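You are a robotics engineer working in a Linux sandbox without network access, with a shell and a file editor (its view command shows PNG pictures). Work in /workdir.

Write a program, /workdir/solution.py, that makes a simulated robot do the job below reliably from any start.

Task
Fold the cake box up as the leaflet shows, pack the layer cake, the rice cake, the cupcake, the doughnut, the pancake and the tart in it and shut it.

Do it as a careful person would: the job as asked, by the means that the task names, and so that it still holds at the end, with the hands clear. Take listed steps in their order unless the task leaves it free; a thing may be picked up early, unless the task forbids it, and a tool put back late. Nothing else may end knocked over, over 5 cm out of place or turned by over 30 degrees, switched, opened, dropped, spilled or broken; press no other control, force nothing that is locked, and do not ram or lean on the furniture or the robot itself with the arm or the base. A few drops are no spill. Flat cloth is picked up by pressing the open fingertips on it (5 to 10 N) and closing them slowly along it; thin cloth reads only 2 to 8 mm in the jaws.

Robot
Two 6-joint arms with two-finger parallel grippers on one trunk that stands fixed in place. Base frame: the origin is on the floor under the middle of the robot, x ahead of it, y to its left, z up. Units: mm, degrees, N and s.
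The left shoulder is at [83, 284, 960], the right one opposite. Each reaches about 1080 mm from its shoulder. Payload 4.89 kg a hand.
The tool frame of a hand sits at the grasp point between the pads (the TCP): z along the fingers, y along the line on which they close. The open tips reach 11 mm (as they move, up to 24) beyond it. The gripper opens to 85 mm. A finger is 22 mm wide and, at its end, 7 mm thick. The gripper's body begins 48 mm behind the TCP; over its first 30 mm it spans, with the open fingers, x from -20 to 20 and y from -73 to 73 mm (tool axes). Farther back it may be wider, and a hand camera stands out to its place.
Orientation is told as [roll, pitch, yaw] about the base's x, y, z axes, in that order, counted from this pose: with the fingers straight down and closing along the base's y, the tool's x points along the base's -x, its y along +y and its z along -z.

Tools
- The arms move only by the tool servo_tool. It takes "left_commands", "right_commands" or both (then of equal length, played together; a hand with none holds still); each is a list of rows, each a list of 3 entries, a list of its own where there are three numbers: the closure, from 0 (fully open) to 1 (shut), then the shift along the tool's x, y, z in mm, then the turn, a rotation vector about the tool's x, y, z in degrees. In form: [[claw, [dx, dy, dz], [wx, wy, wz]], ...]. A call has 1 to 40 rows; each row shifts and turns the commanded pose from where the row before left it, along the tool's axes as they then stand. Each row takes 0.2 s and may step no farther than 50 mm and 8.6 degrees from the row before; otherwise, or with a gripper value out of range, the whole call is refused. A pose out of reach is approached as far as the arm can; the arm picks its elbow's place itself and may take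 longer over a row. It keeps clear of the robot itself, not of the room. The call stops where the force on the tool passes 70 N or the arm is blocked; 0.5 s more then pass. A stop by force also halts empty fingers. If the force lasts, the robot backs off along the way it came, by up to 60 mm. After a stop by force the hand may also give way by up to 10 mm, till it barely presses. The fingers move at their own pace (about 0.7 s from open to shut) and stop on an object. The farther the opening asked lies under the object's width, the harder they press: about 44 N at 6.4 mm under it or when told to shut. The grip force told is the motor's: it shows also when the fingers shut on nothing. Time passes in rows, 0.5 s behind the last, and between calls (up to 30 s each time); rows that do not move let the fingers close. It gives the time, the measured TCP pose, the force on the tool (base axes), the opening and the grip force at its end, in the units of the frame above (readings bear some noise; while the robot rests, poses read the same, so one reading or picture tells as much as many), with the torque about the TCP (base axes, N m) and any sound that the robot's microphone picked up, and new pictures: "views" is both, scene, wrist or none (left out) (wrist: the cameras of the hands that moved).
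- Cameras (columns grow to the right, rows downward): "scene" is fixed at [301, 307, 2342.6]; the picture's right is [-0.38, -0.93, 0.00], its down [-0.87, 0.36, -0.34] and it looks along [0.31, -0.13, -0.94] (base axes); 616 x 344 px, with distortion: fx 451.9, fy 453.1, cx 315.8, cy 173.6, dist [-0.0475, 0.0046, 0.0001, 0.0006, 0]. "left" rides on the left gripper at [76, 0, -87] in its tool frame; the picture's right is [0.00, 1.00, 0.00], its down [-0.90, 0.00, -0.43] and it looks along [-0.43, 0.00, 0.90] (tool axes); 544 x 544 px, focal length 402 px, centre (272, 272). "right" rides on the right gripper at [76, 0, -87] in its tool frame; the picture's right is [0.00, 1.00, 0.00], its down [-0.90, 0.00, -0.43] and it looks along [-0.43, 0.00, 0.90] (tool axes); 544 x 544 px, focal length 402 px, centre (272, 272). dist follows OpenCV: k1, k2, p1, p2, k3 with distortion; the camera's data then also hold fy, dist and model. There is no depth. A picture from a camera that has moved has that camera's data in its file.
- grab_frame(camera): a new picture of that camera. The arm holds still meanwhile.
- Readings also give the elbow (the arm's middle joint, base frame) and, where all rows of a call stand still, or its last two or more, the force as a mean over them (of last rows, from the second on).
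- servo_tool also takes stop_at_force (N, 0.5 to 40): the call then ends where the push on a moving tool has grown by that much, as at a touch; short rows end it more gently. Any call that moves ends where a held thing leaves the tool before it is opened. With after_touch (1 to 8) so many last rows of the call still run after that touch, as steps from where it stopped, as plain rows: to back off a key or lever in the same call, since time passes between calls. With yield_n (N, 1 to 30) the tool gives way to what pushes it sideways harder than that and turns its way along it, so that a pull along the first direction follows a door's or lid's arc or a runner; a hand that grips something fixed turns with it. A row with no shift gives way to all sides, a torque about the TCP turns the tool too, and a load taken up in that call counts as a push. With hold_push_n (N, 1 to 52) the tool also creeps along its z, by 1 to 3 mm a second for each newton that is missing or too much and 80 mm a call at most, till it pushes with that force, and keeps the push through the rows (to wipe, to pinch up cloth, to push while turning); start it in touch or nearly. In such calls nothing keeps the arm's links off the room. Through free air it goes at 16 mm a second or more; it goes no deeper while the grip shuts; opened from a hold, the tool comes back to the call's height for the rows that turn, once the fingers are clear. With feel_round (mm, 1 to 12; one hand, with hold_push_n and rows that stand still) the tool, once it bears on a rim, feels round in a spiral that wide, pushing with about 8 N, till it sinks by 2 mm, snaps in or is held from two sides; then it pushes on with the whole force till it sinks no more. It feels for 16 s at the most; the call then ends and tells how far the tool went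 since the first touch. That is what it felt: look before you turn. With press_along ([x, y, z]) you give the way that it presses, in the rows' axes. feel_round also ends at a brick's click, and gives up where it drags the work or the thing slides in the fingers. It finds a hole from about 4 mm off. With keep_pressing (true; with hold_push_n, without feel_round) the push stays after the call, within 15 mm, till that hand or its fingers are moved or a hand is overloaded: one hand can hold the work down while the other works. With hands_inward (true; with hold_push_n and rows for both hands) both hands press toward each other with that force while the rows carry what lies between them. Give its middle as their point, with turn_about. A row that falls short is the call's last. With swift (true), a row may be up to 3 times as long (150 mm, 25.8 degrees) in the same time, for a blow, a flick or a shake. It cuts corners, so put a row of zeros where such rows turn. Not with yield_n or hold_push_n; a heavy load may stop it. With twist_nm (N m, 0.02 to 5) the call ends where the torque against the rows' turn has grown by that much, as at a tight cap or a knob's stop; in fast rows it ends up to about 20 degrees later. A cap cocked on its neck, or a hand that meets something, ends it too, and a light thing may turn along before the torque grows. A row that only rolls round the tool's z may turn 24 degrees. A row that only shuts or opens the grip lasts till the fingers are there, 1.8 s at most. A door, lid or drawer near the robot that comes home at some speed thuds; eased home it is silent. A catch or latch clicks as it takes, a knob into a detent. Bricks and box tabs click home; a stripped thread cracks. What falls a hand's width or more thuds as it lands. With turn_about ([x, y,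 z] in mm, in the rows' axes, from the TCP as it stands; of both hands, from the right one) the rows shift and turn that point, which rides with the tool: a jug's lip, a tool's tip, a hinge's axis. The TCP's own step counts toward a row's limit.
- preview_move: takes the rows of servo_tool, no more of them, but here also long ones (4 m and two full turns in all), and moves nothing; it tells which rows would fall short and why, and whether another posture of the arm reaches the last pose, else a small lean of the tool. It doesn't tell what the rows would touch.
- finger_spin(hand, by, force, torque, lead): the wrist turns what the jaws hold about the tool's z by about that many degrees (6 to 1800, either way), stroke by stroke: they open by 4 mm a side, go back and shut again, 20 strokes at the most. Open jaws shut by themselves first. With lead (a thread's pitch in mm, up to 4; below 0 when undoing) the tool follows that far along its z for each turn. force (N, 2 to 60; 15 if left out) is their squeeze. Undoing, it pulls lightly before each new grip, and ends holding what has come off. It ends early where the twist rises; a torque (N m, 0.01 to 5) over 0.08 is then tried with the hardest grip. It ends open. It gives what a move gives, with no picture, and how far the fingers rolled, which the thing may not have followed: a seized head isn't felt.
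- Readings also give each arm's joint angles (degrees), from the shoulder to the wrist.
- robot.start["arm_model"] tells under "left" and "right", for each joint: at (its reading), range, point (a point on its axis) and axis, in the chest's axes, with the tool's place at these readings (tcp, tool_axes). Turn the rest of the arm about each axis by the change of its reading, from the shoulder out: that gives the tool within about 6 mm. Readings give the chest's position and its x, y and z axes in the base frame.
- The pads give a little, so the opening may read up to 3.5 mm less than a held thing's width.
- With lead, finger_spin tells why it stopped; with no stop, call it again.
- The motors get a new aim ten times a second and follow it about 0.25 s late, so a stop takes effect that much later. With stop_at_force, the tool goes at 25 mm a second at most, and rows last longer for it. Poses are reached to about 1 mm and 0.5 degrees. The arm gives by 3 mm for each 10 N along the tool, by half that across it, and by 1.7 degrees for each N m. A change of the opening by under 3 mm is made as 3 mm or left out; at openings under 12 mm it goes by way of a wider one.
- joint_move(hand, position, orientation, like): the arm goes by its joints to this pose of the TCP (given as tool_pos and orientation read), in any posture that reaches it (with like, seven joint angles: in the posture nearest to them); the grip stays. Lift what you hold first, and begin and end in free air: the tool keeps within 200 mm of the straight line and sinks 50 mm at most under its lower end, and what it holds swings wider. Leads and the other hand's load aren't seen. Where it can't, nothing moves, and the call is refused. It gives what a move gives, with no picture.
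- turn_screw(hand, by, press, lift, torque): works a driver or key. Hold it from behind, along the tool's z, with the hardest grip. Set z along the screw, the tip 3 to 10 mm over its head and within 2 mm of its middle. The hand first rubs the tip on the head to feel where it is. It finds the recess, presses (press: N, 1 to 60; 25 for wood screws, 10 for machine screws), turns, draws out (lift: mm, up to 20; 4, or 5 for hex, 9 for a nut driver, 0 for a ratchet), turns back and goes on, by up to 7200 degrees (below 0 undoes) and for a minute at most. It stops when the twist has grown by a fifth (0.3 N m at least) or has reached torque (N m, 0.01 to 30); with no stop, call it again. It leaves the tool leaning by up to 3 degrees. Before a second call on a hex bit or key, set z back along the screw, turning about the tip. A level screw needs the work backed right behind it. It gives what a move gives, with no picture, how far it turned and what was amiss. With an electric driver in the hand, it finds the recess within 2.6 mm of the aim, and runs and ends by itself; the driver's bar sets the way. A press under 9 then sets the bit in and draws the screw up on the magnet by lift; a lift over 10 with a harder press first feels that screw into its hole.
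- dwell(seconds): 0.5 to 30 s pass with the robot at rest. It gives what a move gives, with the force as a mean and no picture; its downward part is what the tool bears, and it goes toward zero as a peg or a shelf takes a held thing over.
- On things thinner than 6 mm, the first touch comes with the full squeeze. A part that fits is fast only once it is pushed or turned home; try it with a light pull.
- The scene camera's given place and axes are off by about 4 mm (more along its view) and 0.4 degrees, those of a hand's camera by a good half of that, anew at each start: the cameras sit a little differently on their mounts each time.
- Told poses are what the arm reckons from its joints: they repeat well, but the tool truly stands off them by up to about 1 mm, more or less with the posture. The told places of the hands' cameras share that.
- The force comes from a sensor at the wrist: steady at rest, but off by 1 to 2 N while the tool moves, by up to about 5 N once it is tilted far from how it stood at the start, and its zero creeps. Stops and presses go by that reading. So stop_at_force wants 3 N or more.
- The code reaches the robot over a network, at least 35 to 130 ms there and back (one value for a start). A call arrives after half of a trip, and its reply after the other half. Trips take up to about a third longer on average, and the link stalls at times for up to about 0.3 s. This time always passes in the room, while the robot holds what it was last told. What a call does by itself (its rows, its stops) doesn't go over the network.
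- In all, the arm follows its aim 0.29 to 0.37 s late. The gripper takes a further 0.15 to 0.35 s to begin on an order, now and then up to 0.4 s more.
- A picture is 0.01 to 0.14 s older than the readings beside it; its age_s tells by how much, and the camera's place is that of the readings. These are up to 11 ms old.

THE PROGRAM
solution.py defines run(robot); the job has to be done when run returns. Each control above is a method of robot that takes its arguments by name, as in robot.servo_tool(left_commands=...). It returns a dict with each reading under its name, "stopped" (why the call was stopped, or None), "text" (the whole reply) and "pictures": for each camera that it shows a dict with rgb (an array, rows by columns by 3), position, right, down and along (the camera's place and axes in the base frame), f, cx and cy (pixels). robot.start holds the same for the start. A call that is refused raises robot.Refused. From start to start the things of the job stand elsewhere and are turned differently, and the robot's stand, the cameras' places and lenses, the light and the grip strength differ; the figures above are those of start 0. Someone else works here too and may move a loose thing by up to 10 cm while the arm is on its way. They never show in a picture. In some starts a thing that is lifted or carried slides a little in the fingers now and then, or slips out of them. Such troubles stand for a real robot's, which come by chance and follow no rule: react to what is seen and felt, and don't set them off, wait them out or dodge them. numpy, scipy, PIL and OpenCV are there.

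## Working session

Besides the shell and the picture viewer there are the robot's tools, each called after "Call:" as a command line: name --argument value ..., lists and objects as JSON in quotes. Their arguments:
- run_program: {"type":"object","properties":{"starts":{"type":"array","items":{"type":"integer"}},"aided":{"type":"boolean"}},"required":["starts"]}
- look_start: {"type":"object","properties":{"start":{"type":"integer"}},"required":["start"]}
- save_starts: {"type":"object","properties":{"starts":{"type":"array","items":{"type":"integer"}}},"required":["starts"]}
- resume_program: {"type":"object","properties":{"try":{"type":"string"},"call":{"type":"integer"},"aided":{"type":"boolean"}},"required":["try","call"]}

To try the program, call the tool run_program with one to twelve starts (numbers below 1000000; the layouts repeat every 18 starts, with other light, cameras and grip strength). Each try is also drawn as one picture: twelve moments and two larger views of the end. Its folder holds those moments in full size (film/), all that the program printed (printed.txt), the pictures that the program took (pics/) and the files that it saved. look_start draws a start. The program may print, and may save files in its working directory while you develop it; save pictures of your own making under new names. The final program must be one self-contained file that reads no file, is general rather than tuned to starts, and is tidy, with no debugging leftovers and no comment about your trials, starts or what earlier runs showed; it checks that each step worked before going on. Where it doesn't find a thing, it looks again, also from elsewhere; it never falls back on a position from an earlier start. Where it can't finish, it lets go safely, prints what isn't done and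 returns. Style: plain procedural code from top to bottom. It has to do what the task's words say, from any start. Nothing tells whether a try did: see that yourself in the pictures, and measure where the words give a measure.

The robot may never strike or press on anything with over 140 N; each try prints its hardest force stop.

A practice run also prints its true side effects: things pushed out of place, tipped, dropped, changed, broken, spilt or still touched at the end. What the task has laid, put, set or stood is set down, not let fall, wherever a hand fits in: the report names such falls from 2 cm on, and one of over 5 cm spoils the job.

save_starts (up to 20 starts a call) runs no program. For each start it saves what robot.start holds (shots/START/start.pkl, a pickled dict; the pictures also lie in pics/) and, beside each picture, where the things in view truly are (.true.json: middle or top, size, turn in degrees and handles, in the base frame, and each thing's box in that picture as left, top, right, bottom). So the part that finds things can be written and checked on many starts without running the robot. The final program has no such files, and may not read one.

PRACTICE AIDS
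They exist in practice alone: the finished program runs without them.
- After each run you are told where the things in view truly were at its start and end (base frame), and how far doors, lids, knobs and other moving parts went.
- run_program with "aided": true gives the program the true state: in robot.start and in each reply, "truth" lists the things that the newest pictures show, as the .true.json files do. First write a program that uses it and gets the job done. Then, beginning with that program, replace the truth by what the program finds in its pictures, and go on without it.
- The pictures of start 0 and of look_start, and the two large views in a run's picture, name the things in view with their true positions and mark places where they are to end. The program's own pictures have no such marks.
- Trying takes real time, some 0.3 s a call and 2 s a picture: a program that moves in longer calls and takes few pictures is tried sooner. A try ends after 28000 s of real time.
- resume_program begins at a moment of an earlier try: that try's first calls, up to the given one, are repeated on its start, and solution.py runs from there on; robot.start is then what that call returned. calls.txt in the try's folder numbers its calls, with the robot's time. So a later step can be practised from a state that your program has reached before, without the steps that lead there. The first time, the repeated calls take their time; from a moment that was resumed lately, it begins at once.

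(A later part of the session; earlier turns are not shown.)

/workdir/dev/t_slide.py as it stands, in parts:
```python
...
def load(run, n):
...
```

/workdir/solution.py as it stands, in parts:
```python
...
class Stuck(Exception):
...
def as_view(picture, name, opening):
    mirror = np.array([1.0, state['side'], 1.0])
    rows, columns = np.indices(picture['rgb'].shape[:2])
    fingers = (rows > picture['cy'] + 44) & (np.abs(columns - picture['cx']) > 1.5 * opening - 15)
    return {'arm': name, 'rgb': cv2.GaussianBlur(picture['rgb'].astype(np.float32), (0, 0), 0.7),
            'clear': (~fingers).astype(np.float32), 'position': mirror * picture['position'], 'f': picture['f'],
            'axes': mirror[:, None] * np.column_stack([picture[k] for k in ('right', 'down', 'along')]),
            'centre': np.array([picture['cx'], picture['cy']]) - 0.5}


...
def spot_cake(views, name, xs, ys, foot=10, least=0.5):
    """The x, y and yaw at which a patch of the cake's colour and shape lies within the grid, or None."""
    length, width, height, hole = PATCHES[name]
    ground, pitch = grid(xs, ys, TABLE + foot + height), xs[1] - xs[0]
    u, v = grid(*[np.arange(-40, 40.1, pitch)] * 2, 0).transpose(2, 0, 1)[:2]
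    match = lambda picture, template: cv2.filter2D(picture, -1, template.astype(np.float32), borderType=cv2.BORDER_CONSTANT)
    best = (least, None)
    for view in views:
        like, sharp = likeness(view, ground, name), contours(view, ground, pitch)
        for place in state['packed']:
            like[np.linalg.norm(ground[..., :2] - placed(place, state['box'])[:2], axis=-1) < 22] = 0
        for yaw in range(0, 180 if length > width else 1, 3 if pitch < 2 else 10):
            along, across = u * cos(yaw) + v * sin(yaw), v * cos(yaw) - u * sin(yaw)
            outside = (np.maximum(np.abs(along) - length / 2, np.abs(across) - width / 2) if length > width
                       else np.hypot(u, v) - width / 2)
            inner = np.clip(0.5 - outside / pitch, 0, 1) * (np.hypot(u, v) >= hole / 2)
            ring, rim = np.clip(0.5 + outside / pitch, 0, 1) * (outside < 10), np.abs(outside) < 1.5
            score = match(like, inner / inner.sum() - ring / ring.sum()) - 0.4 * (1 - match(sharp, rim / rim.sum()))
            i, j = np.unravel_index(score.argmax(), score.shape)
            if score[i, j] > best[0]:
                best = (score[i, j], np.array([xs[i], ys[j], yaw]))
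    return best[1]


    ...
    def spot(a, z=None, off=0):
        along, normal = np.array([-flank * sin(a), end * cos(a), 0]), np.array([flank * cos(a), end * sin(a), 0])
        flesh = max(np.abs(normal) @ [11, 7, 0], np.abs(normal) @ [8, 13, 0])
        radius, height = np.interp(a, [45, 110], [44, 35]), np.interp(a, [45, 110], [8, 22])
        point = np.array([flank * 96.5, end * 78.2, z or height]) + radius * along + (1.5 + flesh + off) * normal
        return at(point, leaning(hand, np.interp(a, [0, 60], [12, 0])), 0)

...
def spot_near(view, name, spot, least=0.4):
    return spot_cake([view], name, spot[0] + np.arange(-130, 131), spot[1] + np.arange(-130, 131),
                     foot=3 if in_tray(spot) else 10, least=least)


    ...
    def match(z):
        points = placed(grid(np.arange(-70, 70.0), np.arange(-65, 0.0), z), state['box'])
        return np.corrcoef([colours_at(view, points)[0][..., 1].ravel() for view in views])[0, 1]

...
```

```bash
cd /workdir; cat dev/t_gain.py; echo ------; cat /tmp/ev.py; echo ------; ls -la /tmp/gain.pkl; nproc; grep -n "def spot_near" -A4 dev/p*_*.py; cat dev/mk.sh
```

```text
s=open('/workdir/dev/t_slide.py').read().split("if __name__")[0]
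s=s.replace("exec(src)","exec(src.replace('    return best[1]\\n\\n\\n# ----', '    state[\"score\"]=best[0]\\n    return best[1]\\n\\n\\n# ----'))")
exec(s)
import pickle
from multiprocessing import Pool
cv2.setNumThreads(1)
def job(a):
    run,n=a
    for k in mount: mount[k]=np.zeros(6)
    boards,side=load(run,n)
    T={}
    for c in ('scene','left','right'):
        for t in json.load(open(f'/workdir/shots/{n%18}/pics/000_{c}.true.json'))['things']: T[t['name']]=t
    pics=sorted((p for p in glob.glob(f'/workdir/runs/{run}_start{n}/pics/*.png') if 'scene' not in p),key=lambda p:(int(os.path.basename(p).split('_')[0]),p))
    views=[view_of(p,side) for p in pics[4:10]]
    state['box'],share=fit_box(views,edges_of('flat'),state['box'],calibrate=True); learn_table_colour(views)
    state['box']=np.array([707,-70,0.]); out=[]; order=list(CAKES)
    for p in pics:
        i=int(os.path.basename(p).split('_')[0]); d=json.load(open(p[:-4]+'.json'))
        if i<225 or d['position'][2]>1060: continue
        q={k:(np.array(v) if isinstance(v,list) else v) for k,v in d.items()}; q['rgb']=np.array(Image.open(p).convert('RGB'))
        v=as_view(q,'left' if 'left' in p else 'right',60)
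        # TCP's line
        ax=v['axes']; z=-0.43*ax[:,1]+0.9*ax[:,2]; x=-0.9*ax[:,1]-0.43*ax[:,2]
        tcp=v['position']-76*x+87*z
        pos={m:np.array(T[m]['centre'][:2])*[1,side] for m in CAKES if m in T}
        name=min(pos,key=lambda m:np.linalg.norm(pos[m]-tcp[:2]))
        if np.linalg.norm(pos[name]-tcp[:2])>45: continue
        tests=[(name,True)]+[(m,False) for m in pos if order.index(m)<order.index(name) and np.linalg.norm(pos[m]-pos[name])<200 and m=='rice cake']
        if name=='pancake': tests.append(('rice cake',False))
        if name=='tart': tests.append(('pancake',False))
        for m,there in tests:
            r=[]
            centre=pos[name] if np.linalg.norm(pos[m]-pos[name])>200 else pos[m]
            for gain in (1,1.25,1.55):
                sp=spot_near(dict(v,rgb=v['rgb']*gain),m,np.append(centre,0),-1)
                r.append((state['score'],*(sp[:2]-pos[m]),(sp[2]-side*T[m]['yaw'])%180-90))
            out.append((run,n,i,m,there,tcp[2]<860,np.array(r)))
    return out
jobs=[(os.path.basename(d).split('_start')[0],int(d.split('_start')[1])) for d in sorted(glob.glob('/workdir/runs/08[0-3]_start*'))]
with Pool(os.cpu_count()) as P: res=sum(P.map(job,jobs,1),[])
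pickle.dump(res,open('/tmp/gain.pkl','wb')); print(len(res))
------
import pickle,numpy as np
res=pickle.load(open('/tmp/gain.pkl','rb'))
for m in ('layer cake','rice cake','cupcake','doughnut','pancake','tart'):
  for low in (False,True):
    R=np.array([r[6] for r in res if r[3]==m and r[4] and r[5]==low])
    line='%-10s low=%d n=%d '%(m,low,len(R))
    for k in (1,2,3):
        b=R[np.arange(len(R)),R[:,:k,0].argmax(1)]
        e=np.hypot(b[:,1],b[:,2]); ok=b[:,0]>0.4
        line+='| min%.2f p10 %.2f miss%2d e50 %.1f e90 %.1f >4:%d '%(b[:,0].min(),np.percentile(b[:,0],10),(~ok).sum(),np.median(e[ok]),np.percentile(e[ok],90),(e[ok]>4).sum())
    print(line)
for m in ('rice cake','pancake'):
    R=np.array([r[6] for r in res if r[3]==m and not r[4]])
    print('absent',m,len(R),[(R[:,k,0].max().round(2),int((R[:,k,0]>0.4).sum())) for k in range(3)])
------
-rw-r--r-- 1 agent agent 157443 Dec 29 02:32 /tmp/gain.pkl
2
dev/p4_pack.py:78:def spot_near(view, name, spot, least=0.4):
dev/p4_pack.py-79-    return spot_cake([view], name, spot[0] + np.arange(-130, 131), spot[1] + np.arange(-130, 131),
dev/p4_pack.py-80-                     foot=3 if in_tray(spot) else 10, least=least)
dev/p4_pack.py-81-
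dev/p4_pack.py-82-
#!/bin/bash
# mk.sh [extra files...] : builds solution.py from the parts; without extras the lines tagged DEBUG are left out
cd /workdir
if [ $# -eq 0 ]; then cat dev/p[0-9]_*.py | grep -v '# DEBUG$' > solution.py; else cat dev/p[0-9]_*.py "$@" > solution.py; fi
(cd /tmp; python3 -c "exec(open(\"/workdir/solution.py\").read())") && wc -l solution.py
```

```bash
cd /workdir; python3 /tmp/ev.py; python3 - <<'E'
import pickle,numpy as np
res=pickle.load(open('/tmp/gain.pkl','rb'))
print('fallback rule: plain>0.4 else bright>0.6')
for m in ('layer cake','rice cake','cupcake','doughnut','pancake','tart'):
  for low in (False,True):
    R=np.array([r[6] for r in res if r[3]==m and r[4] and r[5]==low])
    p=R[:,0,0]>0.4; b=~p&(R[:,1,0]>0.6)
    e=np.hypot(R[b,1,1],R[b,1,2])
    print('%-10s low=%d n=%d plain miss %d, rescued %d, err'%(m,low,len(R),(~p).sum(),b.sum()),e.round(1), 'yaw',R[b,1,3].round(0))
for m in ('rice cake','pancake'):
    R=np.array([r[6] for r in res if r[3]==m and not r[4]])
    print('absent',m,len(R),'plain false',(R[:,0,0]>0.4).sum(),'added false',((R[:,0,0]<=0.4)&(R[:,1,0]>0.6)).sum())
E
```

```text
layer cake low=0 n=50 | min0.95 p10 0.95 miss 0 e50 1.4 e90 2.3 >4:3 | min0.95 p10 0.95 miss 0 e50 1.4 e90 2.3 >4:3 | min0.95 p10 0.95 miss 0 e50 1.4 e90 2.3 >4:3 
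layer cake low=1 n=49 | min0.75 p10 0.88 miss 0 e50 1.4 e90 3.7 >4:4 | min0.82 p10 0.89 miss 0 e50 1.4 e90 3.7 >4:4 | min0.88 p10 0.89 miss 0 e50 1.4 e90 3.7 >4:4 
rice cake  low=0 n=68 | min0.31 p10 0.59 miss 3 e50 1.4 e90 2.2 >4:3 | min0.68 p10 0.85 miss 0 e50 1.4 e90 2.2 >4:3 | min0.68 p10 0.85 miss 0 e50 1.4 e90 2.2 >4:3 
rice cake  low=1 n=50 | min-0.05 p10 0.26 miss14 e50 1.4 e90 8.7 >4:6 | min0.31 p10 0.46 miss 3 e50 1.4 e90 5.8 >4:8 | min0.34 p10 0.58 miss 1 e50 1.4 e90 5.0 >4:6 
cupcake    low=0 n=48 | min0.91 p10 0.91 miss 0 e50 1.0 e90 2.8 >4:1 | min0.91 p10 0.91 miss 0 e50 1.0 e90 2.8 >4:1 | min0.91 p10 0.91 miss 0 e50 1.0 e90 2.8 >4:1 
cupcake    low=1 n=48 | min0.68 p10 0.87 miss 0 e50 2.0 e90 3.2 >4:2 | min0.76 p10 0.88 miss 0 e50 1.7 e90 3.2 >4:2 | min0.83 p10 0.88 miss 0 e50 1.7 e90 3.2 >4:1 
doughnut   low=0 n=51 | min0.02 p10 0.92 miss 1 e50 1.0 e90 4.0 >4:5 | min0.02 p10 0.95 miss 1 e50 1.0 e90 4.0 >4:5 | min0.02 p10 0.95 miss 1 e50 1.0 e90 4.0 >4:5 
doughnut   low=1 n=49 | min0.58 p10 0.69 miss 0 e50 2.0 e90 4.4 >4:6 | min0.71 p10 0.86 miss 0 e50 1.4 e90 4.2 >4:7 | min0.82 p10 0.91 miss 0 e50 1.4 e90 3.9 >4:5 
pancake    low=0 n=53 | min0.89 p10 0.92 miss 0 e50 1.4 e90 3.8 >4:4 | min0.89 p10 0.92 miss 0 e50 1.4 e90 3.8 >4:4 | min0.89 p10 0.92 miss 0 e50 1.4 e90 3.8 >4:4 
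pancake    low=1 n=49 | min0.36 p10 0.78 miss 1 e50 1.4 e90 4.1 >4:5 | min0.79 p10 0.91 miss 0 e50 1.4 e90 3.7 >4:4 | min0.88 p10 0.92 miss 0 e50 1.4 e90 3.7 >4:4 
tart       low=0 n=50 | min0.79 p10 0.84 miss 0 e50 1.4 e90 2.9 >4:4 | min0.83 p10 0.85 miss 0 e50 1.4 e90 2.9 >4:4 | min0.83 p10 0.85 miss 0 e50 1.4 e90 2.9 >4:4 
tart       low=1 n=49 | min0.57 p10 0.66 miss 0 e50 2.2 e90 3.7 >4:4 | min0.64 p10 0.72 miss 0 e50 2.2 e90 3.9 >4:5 | min0.69 p10 0.75 miss 0 e50 2.2 e90 4.3 >4:6 
absent rice cake 301 [(np.float64(0.45), 9), (np.float64(0.53), 33), (np.float64(0.58), 77)]
absent pancake 99 [(np.float64(-0.02), 0), (np.float64(0.11), 0), (np.float64(0.4), 0)]
fallback rule: plain>0.4 else bright>0.6
layer cake low=0 n=50 plain miss 0, rescued 0, err [] yaw []
layer cake low=1 n=49 plain miss 0, rescued 0, err [] yaw []
rice cake  low=0 n=68 plain miss 3, rescued 3, err [2.2 1.4 1.4] yaw [-89. -89. -89.]
rice cake  low=1 n=50 plain miss 14, rescued 3, err [1.  0.  1.4] yaw [ 88. -88. -89.]
cupcake    low=0 n=48 plain miss 0, rescued 0, err [] yaw []
cupcake    low=1 n=48 plain miss 0, rescued 0, err [] yaw []
doughnut   low=0 n=51 plain miss 1, rescued 0, err [] yaw []
doughnut   low=1 n=49 plain miss 0, rescued 0, err [] yaw []
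pancake    low=0 n=53 plain miss 0, rescued 0, err [] yaw []
pancake    low=1 n=49 plain miss 1, rescued 1, err [0.] yaw [89.]
tart       low=0 n=50 plain miss 0, rescued 0, err [] yaw []
tart       low=1 n=49 plain miss 0, rescued 0, err [] yaw []
absent rice cake 301 plain false 9 added false 0
absent pancake 99 plain false 0 added false 0
```

```bash
cd /workdir; python3 - <<'E'
import pickle,numpy as np
res=pickle.load(open('/tmp/gain.pkl','rb'))
for h in (9,0.2,0.15):
  print('handicap',h)
  for m in ('layer cake','rice cake','cupcake','doughnut','pancake','tart'):
    line='%-10s'%m
    for low in (False,True):
      R=np.array([r[6] for r in res if r[3]==m and r[4] and r[5]==low])[:,:2].copy(); R[:,1,0]-=h
      b=R[np.arange(len(R)),R[:,:,0].argmax(1)]; ok=b[:,0]>0.4; e=np.hypot(b[ok,1],b[ok,2])
      dy=90-np.abs(b[ok,3])
      line+=' | low=%d min %.2f miss %2d e50 %.1f e90 %.1f >7: %d yaw90 %.1f'%(low,b[:,0].min(),(~ok).sum(),np.median(e),np.percentile(e,90),(e>7).sum(),np.percentile(dy,90))
    print(line)
  for m in ('rice cake','pancake'):
    R=np.array([r[6] for r in res if r[3]==m and not r[4]])[:,:2,0].copy(); R[:,1]-=h
    print('  absent',m,'false',(R.max(1)>0.4).sum(),'max %.2f'%R.max())
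print([ (r[0],r[1],r[2],r[6][0].round(2).tolist()) for r in res if r[3]=='rice cake' and not r[4] and r[6][0,0]>0.4])
E
```

```text
handicap 9
layer cake | low=0 min 0.95 miss  0 e50 1.4 e90 2.3 >7: 0 yaw90 1.1 | low=1 min 0.75 miss  0 e50 1.4 e90 3.7 >7: 0 yaw90 1.0
rice cake  | low=0 min 0.31 miss  3 e50 1.4 e90 2.2 >7: 3 yaw90 2.0 | low=1 min -0.05 miss 14 e50 1.4 e90 8.7 >7: 5 yaw90 3.5
cupcake    | low=0 min 0.91 miss  0 e50 1.0 e90 2.8 >7: 0 yaw90 83.9 | low=1 min 0.68 miss  0 e50 2.0 e90 3.2 >7: 0 yaw90 83.9
doughnut   | low=0 min 0.02 miss  1 e50 1.0 e90 4.0 >7: 5 yaw90 82.2 | low=1 min 0.58 miss  0 e50 2.0 e90 4.4 >7: 4 yaw90 82.4
pancake    | low=0 min 0.89 miss  0 e50 1.4 e90 3.8 >7: 4 yaw90 1.8 | low=1 min 0.36 miss  1 e50 1.4 e90 4.1 >7: 2 yaw90 2.0
tart       | low=0 min 0.79 miss  0 e50 1.4 e90 2.9 >7: 4 yaw90 81.0 | low=1 min 0.57 miss  0 e50 2.2 e90 3.7 >7: 4 yaw90 77.0
  absent rice cake false 9 max 0.45
  absent pancake false 0 max -0.02
handicap 0.2
layer cake | low=0 min 0.95 miss  0 e50 1.4 e90 2.3 >7: 0 yaw90 1.1 | low=1 min 0.75 miss  0 e50 1.4 e90 3.7 >7: 0 yaw90 1.0
rice cake  | low=0 min 0.66 miss  0 e50 1.4 e90 2.2 >7: 3 yaw90 2.0 | low=1 min 0.11 miss 11 e50 1.4 e90 4.2 >7: 4 yaw90 3.2
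cupcake    | low=0 min 0.91 miss  0 e50 1.0 e90 2.8 >7: 0 yaw90 83.9 | low=1 min 0.68 miss  0 e50 2.0 e90 3.2 >7: 0 yaw90 83.9
doughnut   | low=0 min 0.02 miss  1 e50 1.0 e90 4.0 >7: 5 yaw90 82.2 | low=1 min 0.58 miss  0 e50 2.0 e90 4.4 >7: 4 yaw90 82.4
pancake    | low=0 min 0.89 miss  0 e50 1.4 e90 3.8 >7: 4 yaw90 1.8 | low=1 min 0.59 miss  0 e50 1.4 e90 4.1 >7: 2 yaw90 2.0
tart       | low=0 min 0.79 miss  0 e50 1.4 e90 2.9 >7: 4 yaw90 81.0 | low=1 min 0.57 miss  0 e50 2.2 e90 3.7 >7: 4 yaw90 77.0
  absent rice cake false 9 max 0.45
  absent pancake false 0 max -0.02
handicap 0.15
layer cake | low=0 min 0.95 miss  0 e50 1.4 e90 2.3 >7: 0 yaw90 1.1 | low=1 min 0.75 miss  0 e50 1.4 e90 3.7 >7: 0 yaw90 1.0
rice cake  | low=0 min 0.68 miss  0 e50 1.4 e90 2.2 >7: 3 yaw90 2.0 | low=1 min 0.16 miss 10 e50 1.4 e90 4.4 >7: 3 yaw90 2.1
cupcake    | low=0 min 0.91 miss  0 e50 1.0 e90 2.8 >7: 0 yaw90 83.9 | low=1 min 0.68 miss  0 e50 2.0 e90 3.2 >7: 0 yaw90 83.9
doughnut   | low=0 min 0.02 miss  1 e50 1.0 e90 4.0 >7: 5 yaw90 82.2 | low=1 min 0.58 miss  0 e50 2.0 e90 4.4 >7: 4 yaw90 82.4
pancake    | low=0 min 0.89 miss  0 e50 1.4 e90 3.8 >7: 4 yaw90 1.8 | low=1 min 0.64 miss  0 e50 1.4 e90 3.7 >7: 2 yaw90 2.0
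tart       | low=0 min 0.79 miss  0 e50 1.4 e90 2.9 >7: 4 yaw90 81.0 | low=1 min 0.57 miss  0 e50 2.2 e90 3.7 >7: 4 yaw90 77.0
  absent rice cake false 9 max 0.45
  absent pancake false 0 max -0.02
[('080', 156, 367, [0.44, -11.0, -17.0, 88.0]), ('081', 161, 367, [0.42, -153.0, -810.0, -26.0]), ('081', 161, 372, [0.44, -149.0, -812.0, -29.0]), ('081', 161, 374, [0.41, -116.0, -788.0, 61.0]), ('081', 161, 394, [0.42, 5.0, 34.0, -83.0]), ('081', 167, 330, [0.41, 7.0, 12.0, 80.0]), ('081', 168, 350, [0.45, 31.0, -801.0, -63.0]), ('082', 195, 317, [0.45, -68.0, -107.0, 5.0]), ('082', 195, 319, [0.44, -78.0, -107.0, 5.0])]
```

```bash
cd /workdir; python3 - <<'E'
import glob
def sub(old,new):
    hits=[p for p in glob.glob('dev/p[0-9]_*.py') if old in open(p).read()]
    assert len(hits)==1,(old,hits)
    s=open(hits[0]).read(); assert s.count(old)==1
    open(hits[0],'w').write(s.replace(old,new))
sub("""def spot_near(view, name, spot, least=0.4):
    return spot_cake([view], name, spot[0] + np.arange(-130, 131), spot[1] + np.arange(-130, 131),
""","""def spot_near(view, name, spot, least=0.4):
    \"\"\"The hand's shade can dull a cake, so the picture is also tried brightened, but then has to match better.\"\"\"
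    brightened = dict(view, rgb=1.25 * view['rgb'], doubt=0.15)
    return spot_cake([view, brightened], name, spot[0] + np.arange(-130, 131), spot[1] + np.arange(-130, 131),
""")
sub("""            score = match(like, inner / inner.sum() - ring / ring.sum()) - 0.4 * (1 - match(sharp, rim / rim.sum()))
""","""            score = (match(like, inner / inner.sum() - ring / ring.sum())
                     - 0.4 * (1 - match(sharp, rim / rim.sum())) - view['doubt'])
""")
sub("""            'centre': np.array([picture['cx'], picture['cy']]) - 0.5}""","""            'centre': np.array([picture['cx'], picture['cy']]) - 0.5, 'doubt': 0}""")
E
dev/mk.sh; diff solution.py good082/solution.py
```

```text
1165 solution.py
254c254
<             'centre': np.array([picture['cx'], picture['cy']]) - 0.5, 'doubt': 0}
---
>             'centre': np.array([picture['cx'], picture['cy']]) - 0.5}
468,469c468
<             score = (match(like, inner / inner.sum() - ring / ring.sum())
<                      - 0.4 * (1 - match(sharp, rim / rim.sum())) - view['doubt'])
---
>             score = match(like, inner / inner.sum() - ring / ring.sum()) - 0.4 * (1 - match(sharp, rim / rim.sum()))
939,941c938
<     """The hand's shade can dull a cake, so the picture is also tried brightened, but then has to match better."""
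<     brightened = dict(view, rgb=1.25 * view['rgb'], doubt=0.15)
<     return spot_cake([view, brightened], name, spot[0] + np.arange(-130, 131), spot[1] + np.arange(-130, 131),
---
>     return spot_cake([view], name, spot[0] + np.arange(-130, 131), spot[1] + np.arange(-130, 131),
```

Call:
run_program --starts '[187,189,190,192,193,194,196,197,199,201,202,216]' --aided false

```text
start 187: the program ran to its end; ended at 861 s after 398 calls; force stops 0; side effects: none; picture: runs/084_start187/film.png
truly, at the start (base frame, mm): cake box middle [763.0, 57.0, 741.0], turned -159.0 degrees; layer cake middle [757.0, 322.0, 765.0], turned 11.0 degrees; cake box inside top [764.0, 56.0, 743.0], turned -159.0 degrees; rice cake middle [911.0, -385.0, 765.0], turned 157.0 degrees; cupcake middle [755.0, 407.0, 767.0], turned -1.0 degrees; doughnut middle [864.0, -457.0, 760.0], turned 145.0 degrees; pancake middle [752.0, 493.0, 761.0], turned 14.0 degrees; tart middle [818.0, -528.0, 761.0], turned 160.0 degrees; leaf board middle [755.0, 407.0, 745.0], turned 4.0 degrees; cake box right lid wing middle [735.0, -178.0, 741.0], turned to 0.0 degrees (shut 90.0, open 0.0); cake box right back ear middle [688.0, -84.0, 741.0], turned to 0.0 degrees (shut 90.0, open 0.0); cake box inner wall middle [706.0, 207.0, 741.0], turned to 0.0 degrees (shut 90.0, open 0.0); cake box wall top middle [716.0, 182.0, 741.0], turned to -0.0 degrees (shut 90.0, open 0.0); cake box front wall middle [725.0, 156.0, 741.0], turned to -0.0 degrees (shut 90.0, open 0.0); cake box right side middle [650.0, 14.0, 741.0], turned to 0.0 degrees (shut 90.0, open 0.0); cake box left front ear middle [837.0, 200.0, 741.0], turned to -0.0 degrees (shut 90.0, open 0.0)
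truly, at the end (base frame, mm): cake box middle [706.0, 67.0, 741.0], turned 180.0 degrees; cake box inside top [706.0, 66.0, 743.0], turned 180.0 degrees; leaf board middle [754.0, 407.0, 745.0], turned 4.0 degrees; cake box wall top middle [707.0, 146.0, 790.0], turned to 90.1 degrees (shut 90.0, open 0.0); cake box front wall middle [707.0, 149.0, 766.0], turned to 89.4 degrees (shut 90.0, open 0.0); cake box back wall middle [706.0, -15.0, 766.0], turned to 87.5 degrees (shut 90.0, open 0.0); cake box inner wall middle [707.0, 142.0, 766.0], turned to 89.0 degrees (shut 90.0, open 0.0); cake box right front ear middle [640.0, 146.0, 766.0], turned to 89.6 degrees (shut 90.0, open 0.0); cake box right back ear middle [636.0, -11.0, 766.0], turned to 89.4 degrees (shut 90.0, open 0.0); cake box lid flap middle [707.0, 138.0, 764.0], turned to 85.2 degrees (shut 90.0, open 0.0); leaf board middle [864.0, -457.0, 745.0], turned 150.0 degrees; cake box lid middle [706.0, 60.0, 787.0], turned to 94.5 degrees (shut 90.0, open 0.0); cake box right lid wing middle [616.0, 63.0, 768.0], turned to 95.3 degrees (shut 90.0, open 0.0); cake box right side middle [610.0, 68.0, 766.0], turned to 89.9 degrees (shut 90.0, open 0.0); cake box left lid wing middle [797.0, 62.0, 768.0], turned to 94.2 degrees (shut 90.0, open 0.0); cake box left side middle [803.0, 67.0, 766.0], turned to 89.6 degrees (shut 90.0, open 0.0)
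truly, parts that move: cake box right lid wing turns from 90 (shut) to 0 (open) degrees: 0 at the start, -0.7 to 162.7 on the way, 95.3 at the end; cake box right back ear turns from 90 (shut) to 0 (open) degrees: 0 at the start, -38.5 to 159.9 on the way, 89.4 at the end; cake box inner wall turns from 90 (shut) to 0 (open) degrees: 0 at the start, 0 to 109 on the way, 89 at the end; cake box wall top turns from 90 (shut) to 0 (open) degrees: -0 at the start, -0 to 98 on the way, 90.1 at the end; cake box front wall turns from 90 (shut) to 0 (open) degrees: -0 at the start, -0 to 90.5 on the way, 89.4 at the end; cake box right side turns from 90 (shut) to 0 (open) degrees: 0 at the start, -0.3 to 149.1 on the way, 89.9 at the end; cake box left front ear turns from 90 (shut) to 0 (open) degrees: -0 at the start, -27.9 to 158.6 on the way, 89.6 at the end; cake box right front ear turns from 90 (shut) to 0 (open) degrees: -0 at the start, -38.5 to 154.1 on the way, 89.6 at the end
The box is folded, packed and shut.

start 189: the program ran to its end; ended at 893 s after 423 calls; force stops 0; side effects: none; picture: runs/084_start189/film.png
truly, at the start (base frame, mm): cake box middle [801.0, 7.0, 741.0], turned 158.0 degrees; layer cake middle [928.0, 481.0, 765.0], turned 126.0 degrees; cake box inside top [800.0, 5.0, 743.0], turned 158.0 degrees; rice cake middle [860.0, -359.0, 765.0], turned 149.0 degrees; cupcake middle [851.0, 443.0, 767.0], turned 114.0 degrees; doughnut middle [804.0, -424.0, 760.0], turned 137.0 degrees; pancake middle [775.0, 405.0, 761.0], turned 129.0 degrees; tart middle [748.0, -488.0, 761.0], turned 152.0 degrees; cake box right front ear middle [729.0, 151.0, 741.0], turned to -0.0 degrees (shut 90.0, open 0.0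); cake box right lid wing middle [620.0, -146.0, 741.0], turned to 0.0 degrees (shut 90.0, open 0.0); cake box right side middle [689.0, 52.0, 741.0], turned to 0.0 degrees (shut 90.0, open 0.0); cake box lid flap middle [689.0, -274.0, 741.0], turned to 0.0 degrees (shut 90.0, open 0.0); cake box inner wall middle [860.0, 156.0, 741.0], turned to 0.0 degrees (shut 90.0, open 0.0); cake box wall top middle [850.0, 131.0, 741.0], turned to -0.0 degrees (shut 90.0, open 0.0); cake box front wall middle [840.0, 105.0, 741.0], turned to -0.0 degrees (shut 90.0, open 0.0); cake box right back ear middle [650.0, -46.0, 741.0], turned to 0.0 degrees (shut 90.0, open 0.0)
truly, at the end (base frame, mm): cake box middle [707.0, 60.0, 741.0], turned 179.0 degrees; cake box inside top [707.0, 58.0, 743.0], turned 179.0 degrees; leaf board middle [851.0, 443.0, 745.0], turned 119.0 degrees; leaf board middle [804.0, -424.0, 745.0], turned 142.0 degrees; cake box wall top middle [708.0, 139.0, 789.0], turned to 93.6 degrees (shut 90.0, open 0.0); cake box front wall middle [708.0, 142.0, 766.0], turned to 89.4 degrees (shut 90.0, open 0.0); cake box back wall middle [706.0, -22.0, 766.0], turned to 87.5 degrees (shut 90.0, open 0.0); cake box inner wall middle [708.0, 135.0, 765.0], turned to 85.5 degrees (shut 90.0, open 0.0); cake box right front ear middle [641.0, 139.0, 765.0], turned to 89.6 degrees (shut 90.0, open 0.0); cake box lid flap middle [708.0, 130.0, 763.0], turned to 84.8 degrees (shut 90.0, open 0.0); cake box lid middle [707.0, 53.0, 786.0], turned to 94.9 degrees (shut 90.0, open 0.0); cake box right lid wing middle [616.0, 57.0, 768.0], turned to 95.2 degrees (shut 90.0, open 0.0); cake box right side middle [610.0, 61.0, 766.0], turned to 90.2 degrees (shut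 90.0, open 0.0); cake box left lid wing middle [797.0, 54.0, 768.0], turned to 95.0 degrees (shut 90.0, open 0.0); cake box left side middle [803.0, 59.0, 766.0], turned to 89.7 degrees (shut 90.0, open 0.0)
truly, parts that move: cake box right front ear turns from 90 (shut) to 0 (open) degrees: -0 at the start, -39.4 to 155.9 on the way, 89.6 at the end; cake box right lid wing turns from 90 (shut) to 0 (open) degrees: 0 at the start, -0.1 to 163.1 on the way, 95.2 at the end; cake box right side turns from 90 (shut) to 0 (open) degrees: 0 at the start, 0 to 149.3 on the way, 90.2 at the end; cake box lid flap turns from 90 (shut) to 0 (open) degrees: 0 at the start, 0 to 105.6 on the way, 84.8 at the end; cake box inner wall turns from 90 (shut) to 0 (open) degrees: 0 at the start, 0 to 109.2 on the way, 85.5 at the end; cake box wall top turns from 90 (shut) to 0 (open) degrees: -0 at the start, -0 to 98.2 on the way, 93.6 at the end; cake box front wall turns from 90 (shut) to 0 (open) degrees: -0 at the start, -0 to 90.5 on the way, 89.4 at the end; cake box right back ear turns from 90 (shut) to 0 (open) degrees: 0 at the start, -39.4 to 160.5 on the way, 89.4 at the end
The box is folded, packed and shut.

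start 190: the program ran to its end; ended at 848 s after 391 calls; force stops 0; side effects: none; picture: runs/084_start190/film.png
truly, at the start (base frame, mm): cake box middle [794.0, 93.0, 741.0], turned 23.0 degrees; layer cake middle [949.0, 456.0, 765.0], turned 67.0 degrees; cake box inside top [794.0, 95.0, 743.0], turned 23.0 degrees; rice cake middle [774.0, -281.0, 765.0], turned -84.0 degrees; cupcake middle [878.0, 502.0, 767.0], turned 55.0 degrees; doughnut middle [859.0, -287.0, 760.0], turned -96.0 degrees; pancake middle [806.0, 548.0, 761.0], turned 70.0 degrees; tart middle [943.0, -293.0, 761.0], turned -81.0 degrees
truly, at the end (base frame, mm): cake box middle [756.0, -34.0, 741.0], turned 0.0 degrees; layer cake middle [805.0, -67.0, 758.0], turned 90.0 degrees; cake box inside top [756.0, -33.0, 743.0], turned 0.0 degrees; rice cake middle [704.0, -69.0, 758.0], turned -90.0 degrees; cupcake middle [755.0, -64.0, 760.0], turned 48.0 degrees; doughnut middle [700.0, -7.0, 753.0], turned -107.0 degrees; pancake middle [754.0, 2.0, 754.0], turned 90.0 degrees; tart middle [808.0, -4.0, 754.0], turned -90.0 degrees; leaf board middle [859.0, -287.0, 745.0], turned -91.0 degrees; cake box wall top middle [756.0, -113.0, 789.0], turned to 93.5 degrees (shut 90.0, open 0.0); cake box front wall middle [756.0, -116.0, 766.0], turned to 89.4 degrees (shut 90.0, open 0.0); cake box inner wall middle [756.0, -109.0, 765.0], turned to 85.7 degrees (shut 90.0, open 0.0); cake box back wall middle [756.0, 48.0, 766.0], turned to 87.6 degrees (shut 90.0, open 0.0); cake box lid flap middle [756.0, -105.0, 765.0], turned to 85.4 degrees (shut 90.0, open 0.0); cake box left back ear middle [687.0, 43.0, 766.0], turned to 90.7 degrees (shut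 90.0, open 0.0); leaf board middle [878.0, 502.0, 745.0], turned 60.0 degrees
truly, parts that move: cake box left back ear turns from 90 (shut) to 0 (open) degrees: 0 at the start, -30.6 to 161.2 on the way, 90.7 at the end; cake box left lid wing turns from 90 (shut) to 0 (open) degrees: 0 at the start, -0.2 to 162.5 on the way, 95.1 at the end; cake box back wall turns from 90 (shut) to 0 (open) degrees: -0 at the start, -0 to 90.7 on the way, 87.6 at the end; cake box left side turns from 90 (shut) to 0 (open) degrees: 0 at the start, -0.2 to 147.3 on the way, 89.9 at the end; cake box left front ear turns from 90 (shut) to 0 (open) degrees: -0 at the start, -30.6 to 158.1 on the way, 89.6 at the end; cake box lid turns from 90 (shut) to 0 (open) degrees: -0 at the start, -1.2 to 94.3 on the way, 94.3 at the end; cake box front wall turns from 90 (shut) to 0 (open) degrees: -0 at the start, -0 to 90.2 on the way, 89.4 at the end; cake box wall top turns from 90 (shut) to 0 (open) degrees: -0 at the start, -0.1 to 97.6 on the way, 93.5 at the end
The box is folded, packed and shut.

start 192: the program ran to its end; ended at 852 s after 379 calls; force stops 0; side effects: none; picture: runs/084_start192/film.png
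truly, at the start (base frame, mm): cake box middle [768.0, 37.0, 741.0], turned -179.0 degrees; layer cake middle [779.0, 330.0, 765.0], turned -80.0 degrees; cake box inside top [769.0, 36.0, 743.0], turned -179.0 degrees; rice cake middle [744.0, -498.0, 765.0], turned -107.0 degrees; cupcake middle [864.0, 330.0, 767.0], turned -92.0 degrees; doughnut middle [820.0, -536.0, 760.0], turned -119.0 degrees; pancake middle [950.0, 330.0, 761.0], turned -77.0 degrees; tart middle [897.0, -573.0, 761.0], turned -104.0 degrees; leaf board middle [820.0, -536.0, 745.0], turned -114.0 degrees; cake box lid flap middle [776.0, -265.0, 741.0], turned to 0.0 degrees (shut 90.0, open 0.0); cake box right lid wing middle [663.0, -174.0, 741.0], turned to 0.0 degrees (shut 90.0, open 0.0); cake box lid middle [773.0, -169.0, 741.0], turned to 0.0 degrees (shut 90.0, open 0.0); cake box left lid wing middle [884.0, -169.0, 741.0], turned to 0.0 degrees (shut 90.0, open 0.0); cake box right back ear middle [651.0, -71.0, 741.0], turned to 0.0 degrees (shut 90.0, open 0.0); cake box back wall middle [771.0, -68.0, 741.0], turned to -0.0 degrees (shut 90.0, open 0.0)
truly, at the end (base frame, mm): cake box middle [706.0, 59.0, 741.0], turned 180.0 degrees; cake box inside top [706.0, 58.0, 743.0], turned 180.0 degrees; leaf board middle [864.0, 330.0, 745.0], turned -87.0 degrees; cake box wall top middle [707.0, 138.0, 789.0], turned to 94.1 degrees (shut 90.0, open 0.0); cake box front wall middle [707.0, 141.0, 766.0], turned to 89.4 degrees (shut 90.0, open 0.0); cake box back wall middle [706.0, -23.0, 766.0], turned to 87.7 degrees (shut 90.0, open 0.0); cake box inner wall middle [707.0, 134.0, 765.0], turned to 85.0 degrees (shut 90.0, open 0.0); cake box right front ear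 middle [640.0, 138.0, 765.0], turned to 89.6 degrees (shut 90.0, open 0.0); cake box right back ear middle [637.0, -18.0, 765.0], turned to 91.0 degrees (shut 90.0, open 0.0); cake box lid flap middle [707.0, 130.0, 763.0], turned to 84.9 degrees (shut 90.0, open 0.0); box leaflet middle [1032.0, -179.0, 873.0], turned -92.0 degrees; cake box lid middle [706.0, 52.0, 786.0], turned to 94.8 degrees (shut 90.0, open 0.0); leaf board middle [820.0, -536.0, 745.0], turned -114.0 degrees; cake box right lid wing middle [616.0, 55.0, 768.0], turned to 95.3 degrees (shut 90.0, open 0.0); cake box right side middle [610.0, 60.0, 766.0], turned to 90.1 degrees (shut 90.0, open 0.0); cake box left lid wing middle [797.0, 54.0, 768.0], turned to 95.3 degrees (shut 90.0, open 0.0)
truly, parts that move: cake box lid flap turns from 90 (shut) to 0 (open) degrees: 0 at the start, 0 to 103.5 on the way, 84.9 at the end; cake box right lid wing turns from 90 (shut) to 0 (open) degrees: 0 at the start, -0.5 to 162.4 on the way, 95.3 at the end; cake box lid turns from 90 (shut) to 0 (open) degrees: 0 at the start, -1.3 to 94.8 on the way, 94.8 at the end; cake box left lid wing turns from 90 (shut) to 0 (open) degrees: 0 at the start, 0 to 162.9 on the way, 95.3 at the end; cake box right back ear turns from 90 (shut) to 0 (open) degrees: 0 at the start, -40.4 to 163.8 on the way, 91 at the end; cake box back wall turns from 90 (shut) to 0 (open) degrees: -0 at the start, -0 to 90.7 on the way, 87.7 at the end; cake box right front ear turns from 90 (shut) to 0 (open) degrees: -0 at the start, -40.4 to 154 on the way, 89.6 at the end; cake box right side turns from 90 (shut) to 0 (open) degrees: 0 at the start, -0.3 to 149.5 on the way, 90.1 at the end
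The box is folded, packed and shut.

start 193: the program ran to its end; ended at 848 s after 387 calls; force stops 0; side effects: none; picture: runs/084_start193/film.png
truly, at the start (base frame, mm): cake box middle [810.0, -118.0, 741.0], turned 175.0 degrees; layer cake middle [727.0, 442.0, 765.0], turned -142.0 degrees; cake box inside top [810.0, -119.0, 743.0], turned 175.0 degrees; rice cake middle [1038.0, -536.0, 765.0], turned 120.0 degrees; cupcake middle [768.0, 367.0, 767.0], turned -154.0 degrees; doughnut middle [959.0, -566.0, 760.0], turned 108.0 degrees; pancake middle [808.0, 292.0, 761.0], turned -139.0 degrees; tart middle [879.0, -596.0, 761.0], turned 123.0 degrees; leaf board middle [768.0, 367.0, 745.0], turned -149.0 degrees; cake box right front ear middle [700.0, 0.0, 741.0], turned to -0.0 degrees (shut 90.0, open 0.0); cake box inner wall middle [825.0, 42.0, 741.0], turned to 0.0 degrees (shut 90.0, open 0.0); cake box wall top middle [822.0, 15.0, 741.0], turned to -0.0 degrees (shut 90.0, open 0.0); cake box front wall middle [820.0, -12.0, 741.0], turned to -0.0 degrees (shut 90.0, open 0.0)
truly, at the end (base frame, mm): cake box middle [708.0, 57.0, 741.0], turned 179.0 degrees; cake box inside top [708.0, 55.0, 743.0], turned 179.0 degrees; leaf board middle [769.0, 370.0, 745.0], turned -148.0 degrees; cake box wall top middle [709.0, 135.0, 789.0], turned to 93.5 degrees (shut 90.0, open 0.0); cake box front wall middle [709.0, 139.0, 766.0], turned to 89.4 degrees (shut 90.0, open 0.0); cake box back wall middle [707.0, -26.0, 766.0], turned to 87.5 degrees (shut 90.0, open 0.0); cake box inner wall middle [709.0, 132.0, 766.0], turned to 85.7 degrees (shut 90.0, open 0.0); cake box right front ear middle [642.0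, 136.0, 766.0], turned to 89.6 degrees (shut 90.0, open 0.0); cake box lid flap middle [709.0, 127.0, 764.0], turned to 85.2 degrees (shut 90.0, open 0.0); cake box lid middle [708.0, 50.0, 787.0], turned to 94.5 degrees (shut 90.0, open 0.0); cake box right lid wing middle [617.0, 54.0, 768.0], turned to 94.3 degrees (shut 90.0, open 0.0); cake box right side middle [611.0, 59.0, 766.0], turned to 90.0 degrees (shut 90.0, open 0.0); cake box left lid wing middle [799.0, 51.0, 768.0], turned to 93.8 degrees (shut 90.0, open 0.0); cake box left side middle [805.0, 55.0, 766.0], turned to 89.7 degrees (shut 90.0, open 0.0)
truly, parts that move: cake box right front ear turns from 90 (shut) to 0 (open) degrees: -0 at the start, -39.8 to 159.8 on the way, 89.6 at the end; cake box inner wall turns from 90 (shut) to 0 (open) degrees: 0 at the start, 0 to 109.1 on the way, 85.7 at the end; cake box wall top turns from 90 (shut) to 0 (open) degrees: -0 at the start, -0 to 98.2 on the way, 93.5 at the end; cake box front wall turns from 90 (shut) to 0 (open) degrees: -0 at the start, -0 to 90.5 on the way, 89.4 at the end; cake box right back ear turns from 90 (shut) to 0 (open) degrees: 0 at the start, -39.8 to 161.4 on the way, 89.4 at the end; cake box right side turns from 90 (shut) to 0 (open) degrees: 0 at the start, -0.3 to 149.4 on the way, 90 at the end; cake box right lid wing turns from 90 (shut) to 0 (open) degrees: 0 at the start, 0 to 161.6 on the way, 94.3 at the end; cake box back wall turns from 90 (shut) to 0 (open) degrees: -0 at the start, -0 to 90.7 on the way, 87.5 at the end
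The box is folded, packed and shut.

start 194: the program ran to its end; ended at 857 s after 418 calls; force stops 0; side effects: none; picture: runs/084_start194/film.png
truly, at the start (base frame, mm): cake box middle [818.0, 131.0, 741.0], turned 170.0 degrees; layer cake middle [751.0, 419.0, 765.0], turned -31.0 degrees; cake box inside top [818.0, 129.0, 743.0], turned 170.0 degrees; rice cake middle [829.0, -448.0, 765.0], turned -17.0 degrees; cupcake middle [807.0, 483.0, 767.0], turned -43.0 degrees; doughnut middle [867.0, -372.0, 760.0], turned -29.0 degrees; pancake middle [862.0, 548.0, 761.0], turned -28.0 degrees; tart middle [905.0, -295.0, 761.0], turned -14.0 degrees; cake box right lid wing middle [674.0, -57.0, 741.0], turned to 0.0 degrees (shut 90.0, open 0.0); cake box lid flap middle [768.0, -167.0, 741.0], turned to 0.0 degrees (shut 90.0, open 0.0); cake box right back ear middle [682.0, 47.0, 741.0], turned to 0.0 degrees (shut 90.0, open 0.0); cake box lid middle [784.0, -73.0, 741.0], turned to 0.0 degrees (shut 90.0, open 0.0); cake box right side middle [699.0, 151.0, 741.0], turned to 0.0 degrees (shut 90.0, open 0.0); cake box right front ear middle [718.0, 257.0, 741.0], turned to -0.0 degrees (shut 90.0, open 0.0); cake box back wall middle [801.0, 26.0, 741.0], turned to -0.0 degrees (shut 90.0, open 0.0); cake box left lid wing middle [892.0, -94.0, 741.0], turned to 0.0 degrees (shut 90.0, open 0.0)
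truly, at the end (base frame, mm): cake box middle [708.0, 74.0, 741.0], turned -180.0 degrees; cake box inside top [708.0, 73.0, 743.0], turned -180.0 degrees; leaf board middle [807.0, 483.0, 745.0], turned -38.0 degrees; cake box wall top middle [708.0, 153.0, 789.0], turned to 93.3 degrees (shut 90.0, open 0.0); leaf board middle [867.0, -372.0, 745.0], turned -24.0 degrees; cake box front wall middle [708.0, 156.0, 766.0], turned to 89.4 degrees (shut 90.0, open 0.0); cake box inner wall middle [708.0, 149.0, 766.0], turned to 85.9 degrees (shut 90.0, open 0.0); cake box right front ear middle [640.0, 153.0, 766.0], turned to 89.6 degrees (shut 90.0, open 0.0); cake box back wall middle [708.0, -8.0, 766.0], turned to 87.6 degrees (shut 90.0, open 0.0); cake box lid flap middle [708.0, 144.0, 765.0], turned to 85.6 degrees (shut 90.0, open 0.0); cake box right back ear middle [638.0, -4.0, 766.0], turned to 90.2 degrees (shut 90.0, open 0.0); cake box lid middle [708.0, 67.0, 787.0], turned to 94.1 degrees (shut 90.0, open 0.0); cake box right side middle [611.0, 74.0, 766.0], turned to 89.9 degrees (shut 90.0, open 0.0); cake box right lid wing middle [617.0, 70.0, 769.0], turned to 94.8 degrees (shut 90.0, open 0.0); cake box left lid wing middle [798.0, 70.0, 769.0], turned to 95.6 degrees (shut 90.0, open 0.0); cake box left side middle [804.0, 74.0, 766.0], turned to 89.6 degrees (shut 90.0, open 0.0)
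truly, parts that move: cake box right lid wing turns from 90 (shut) to 0 (open) degrees: 0 at the start, -0.4 to 162 on the way, 94.8 at the end; cake box lid flap turns from 90 (shut) to 0 (open) degrees: 0 at the start, 0 to 103.1 on the way, 85.6 at the end; cake box right back ear turns from 90 (shut) to 0 (open) degrees: 0 at the start, -29.3 to 161.9 on the way, 90.2 at the end; cake box lid turns from 90 (shut) to 0 (open) degrees: 0 at the start, -1.2 to 94.1 on the way, 94.1 at the end; cake box right side turns from 90 (shut) to 0 (open) degrees: 0 at the start, -0.9 to 147 on the way, 89.9 at the end; cake box right front ear turns from 90 (shut) to 0 (open) degrees: -0 at the start, -29.4 to 157.7 on the way, 89.6 at the end; cake box back wall turns from 90 (shut) to 0 (open) degrees: -0 at the start, -0 to 90.7 on the way, 87.6 at the end; cake box left lid wing turns from 90 (shut) to 0 (open) degrees: 0 at the start, 0 to 163.3 on the way, 95.6 at the end
The box is folded, packed and shut.

start 196: the program ran to its end; ended at 831 s after 389 calls; force stops 0; side effects: none; picture: runs/084_start196/film.png
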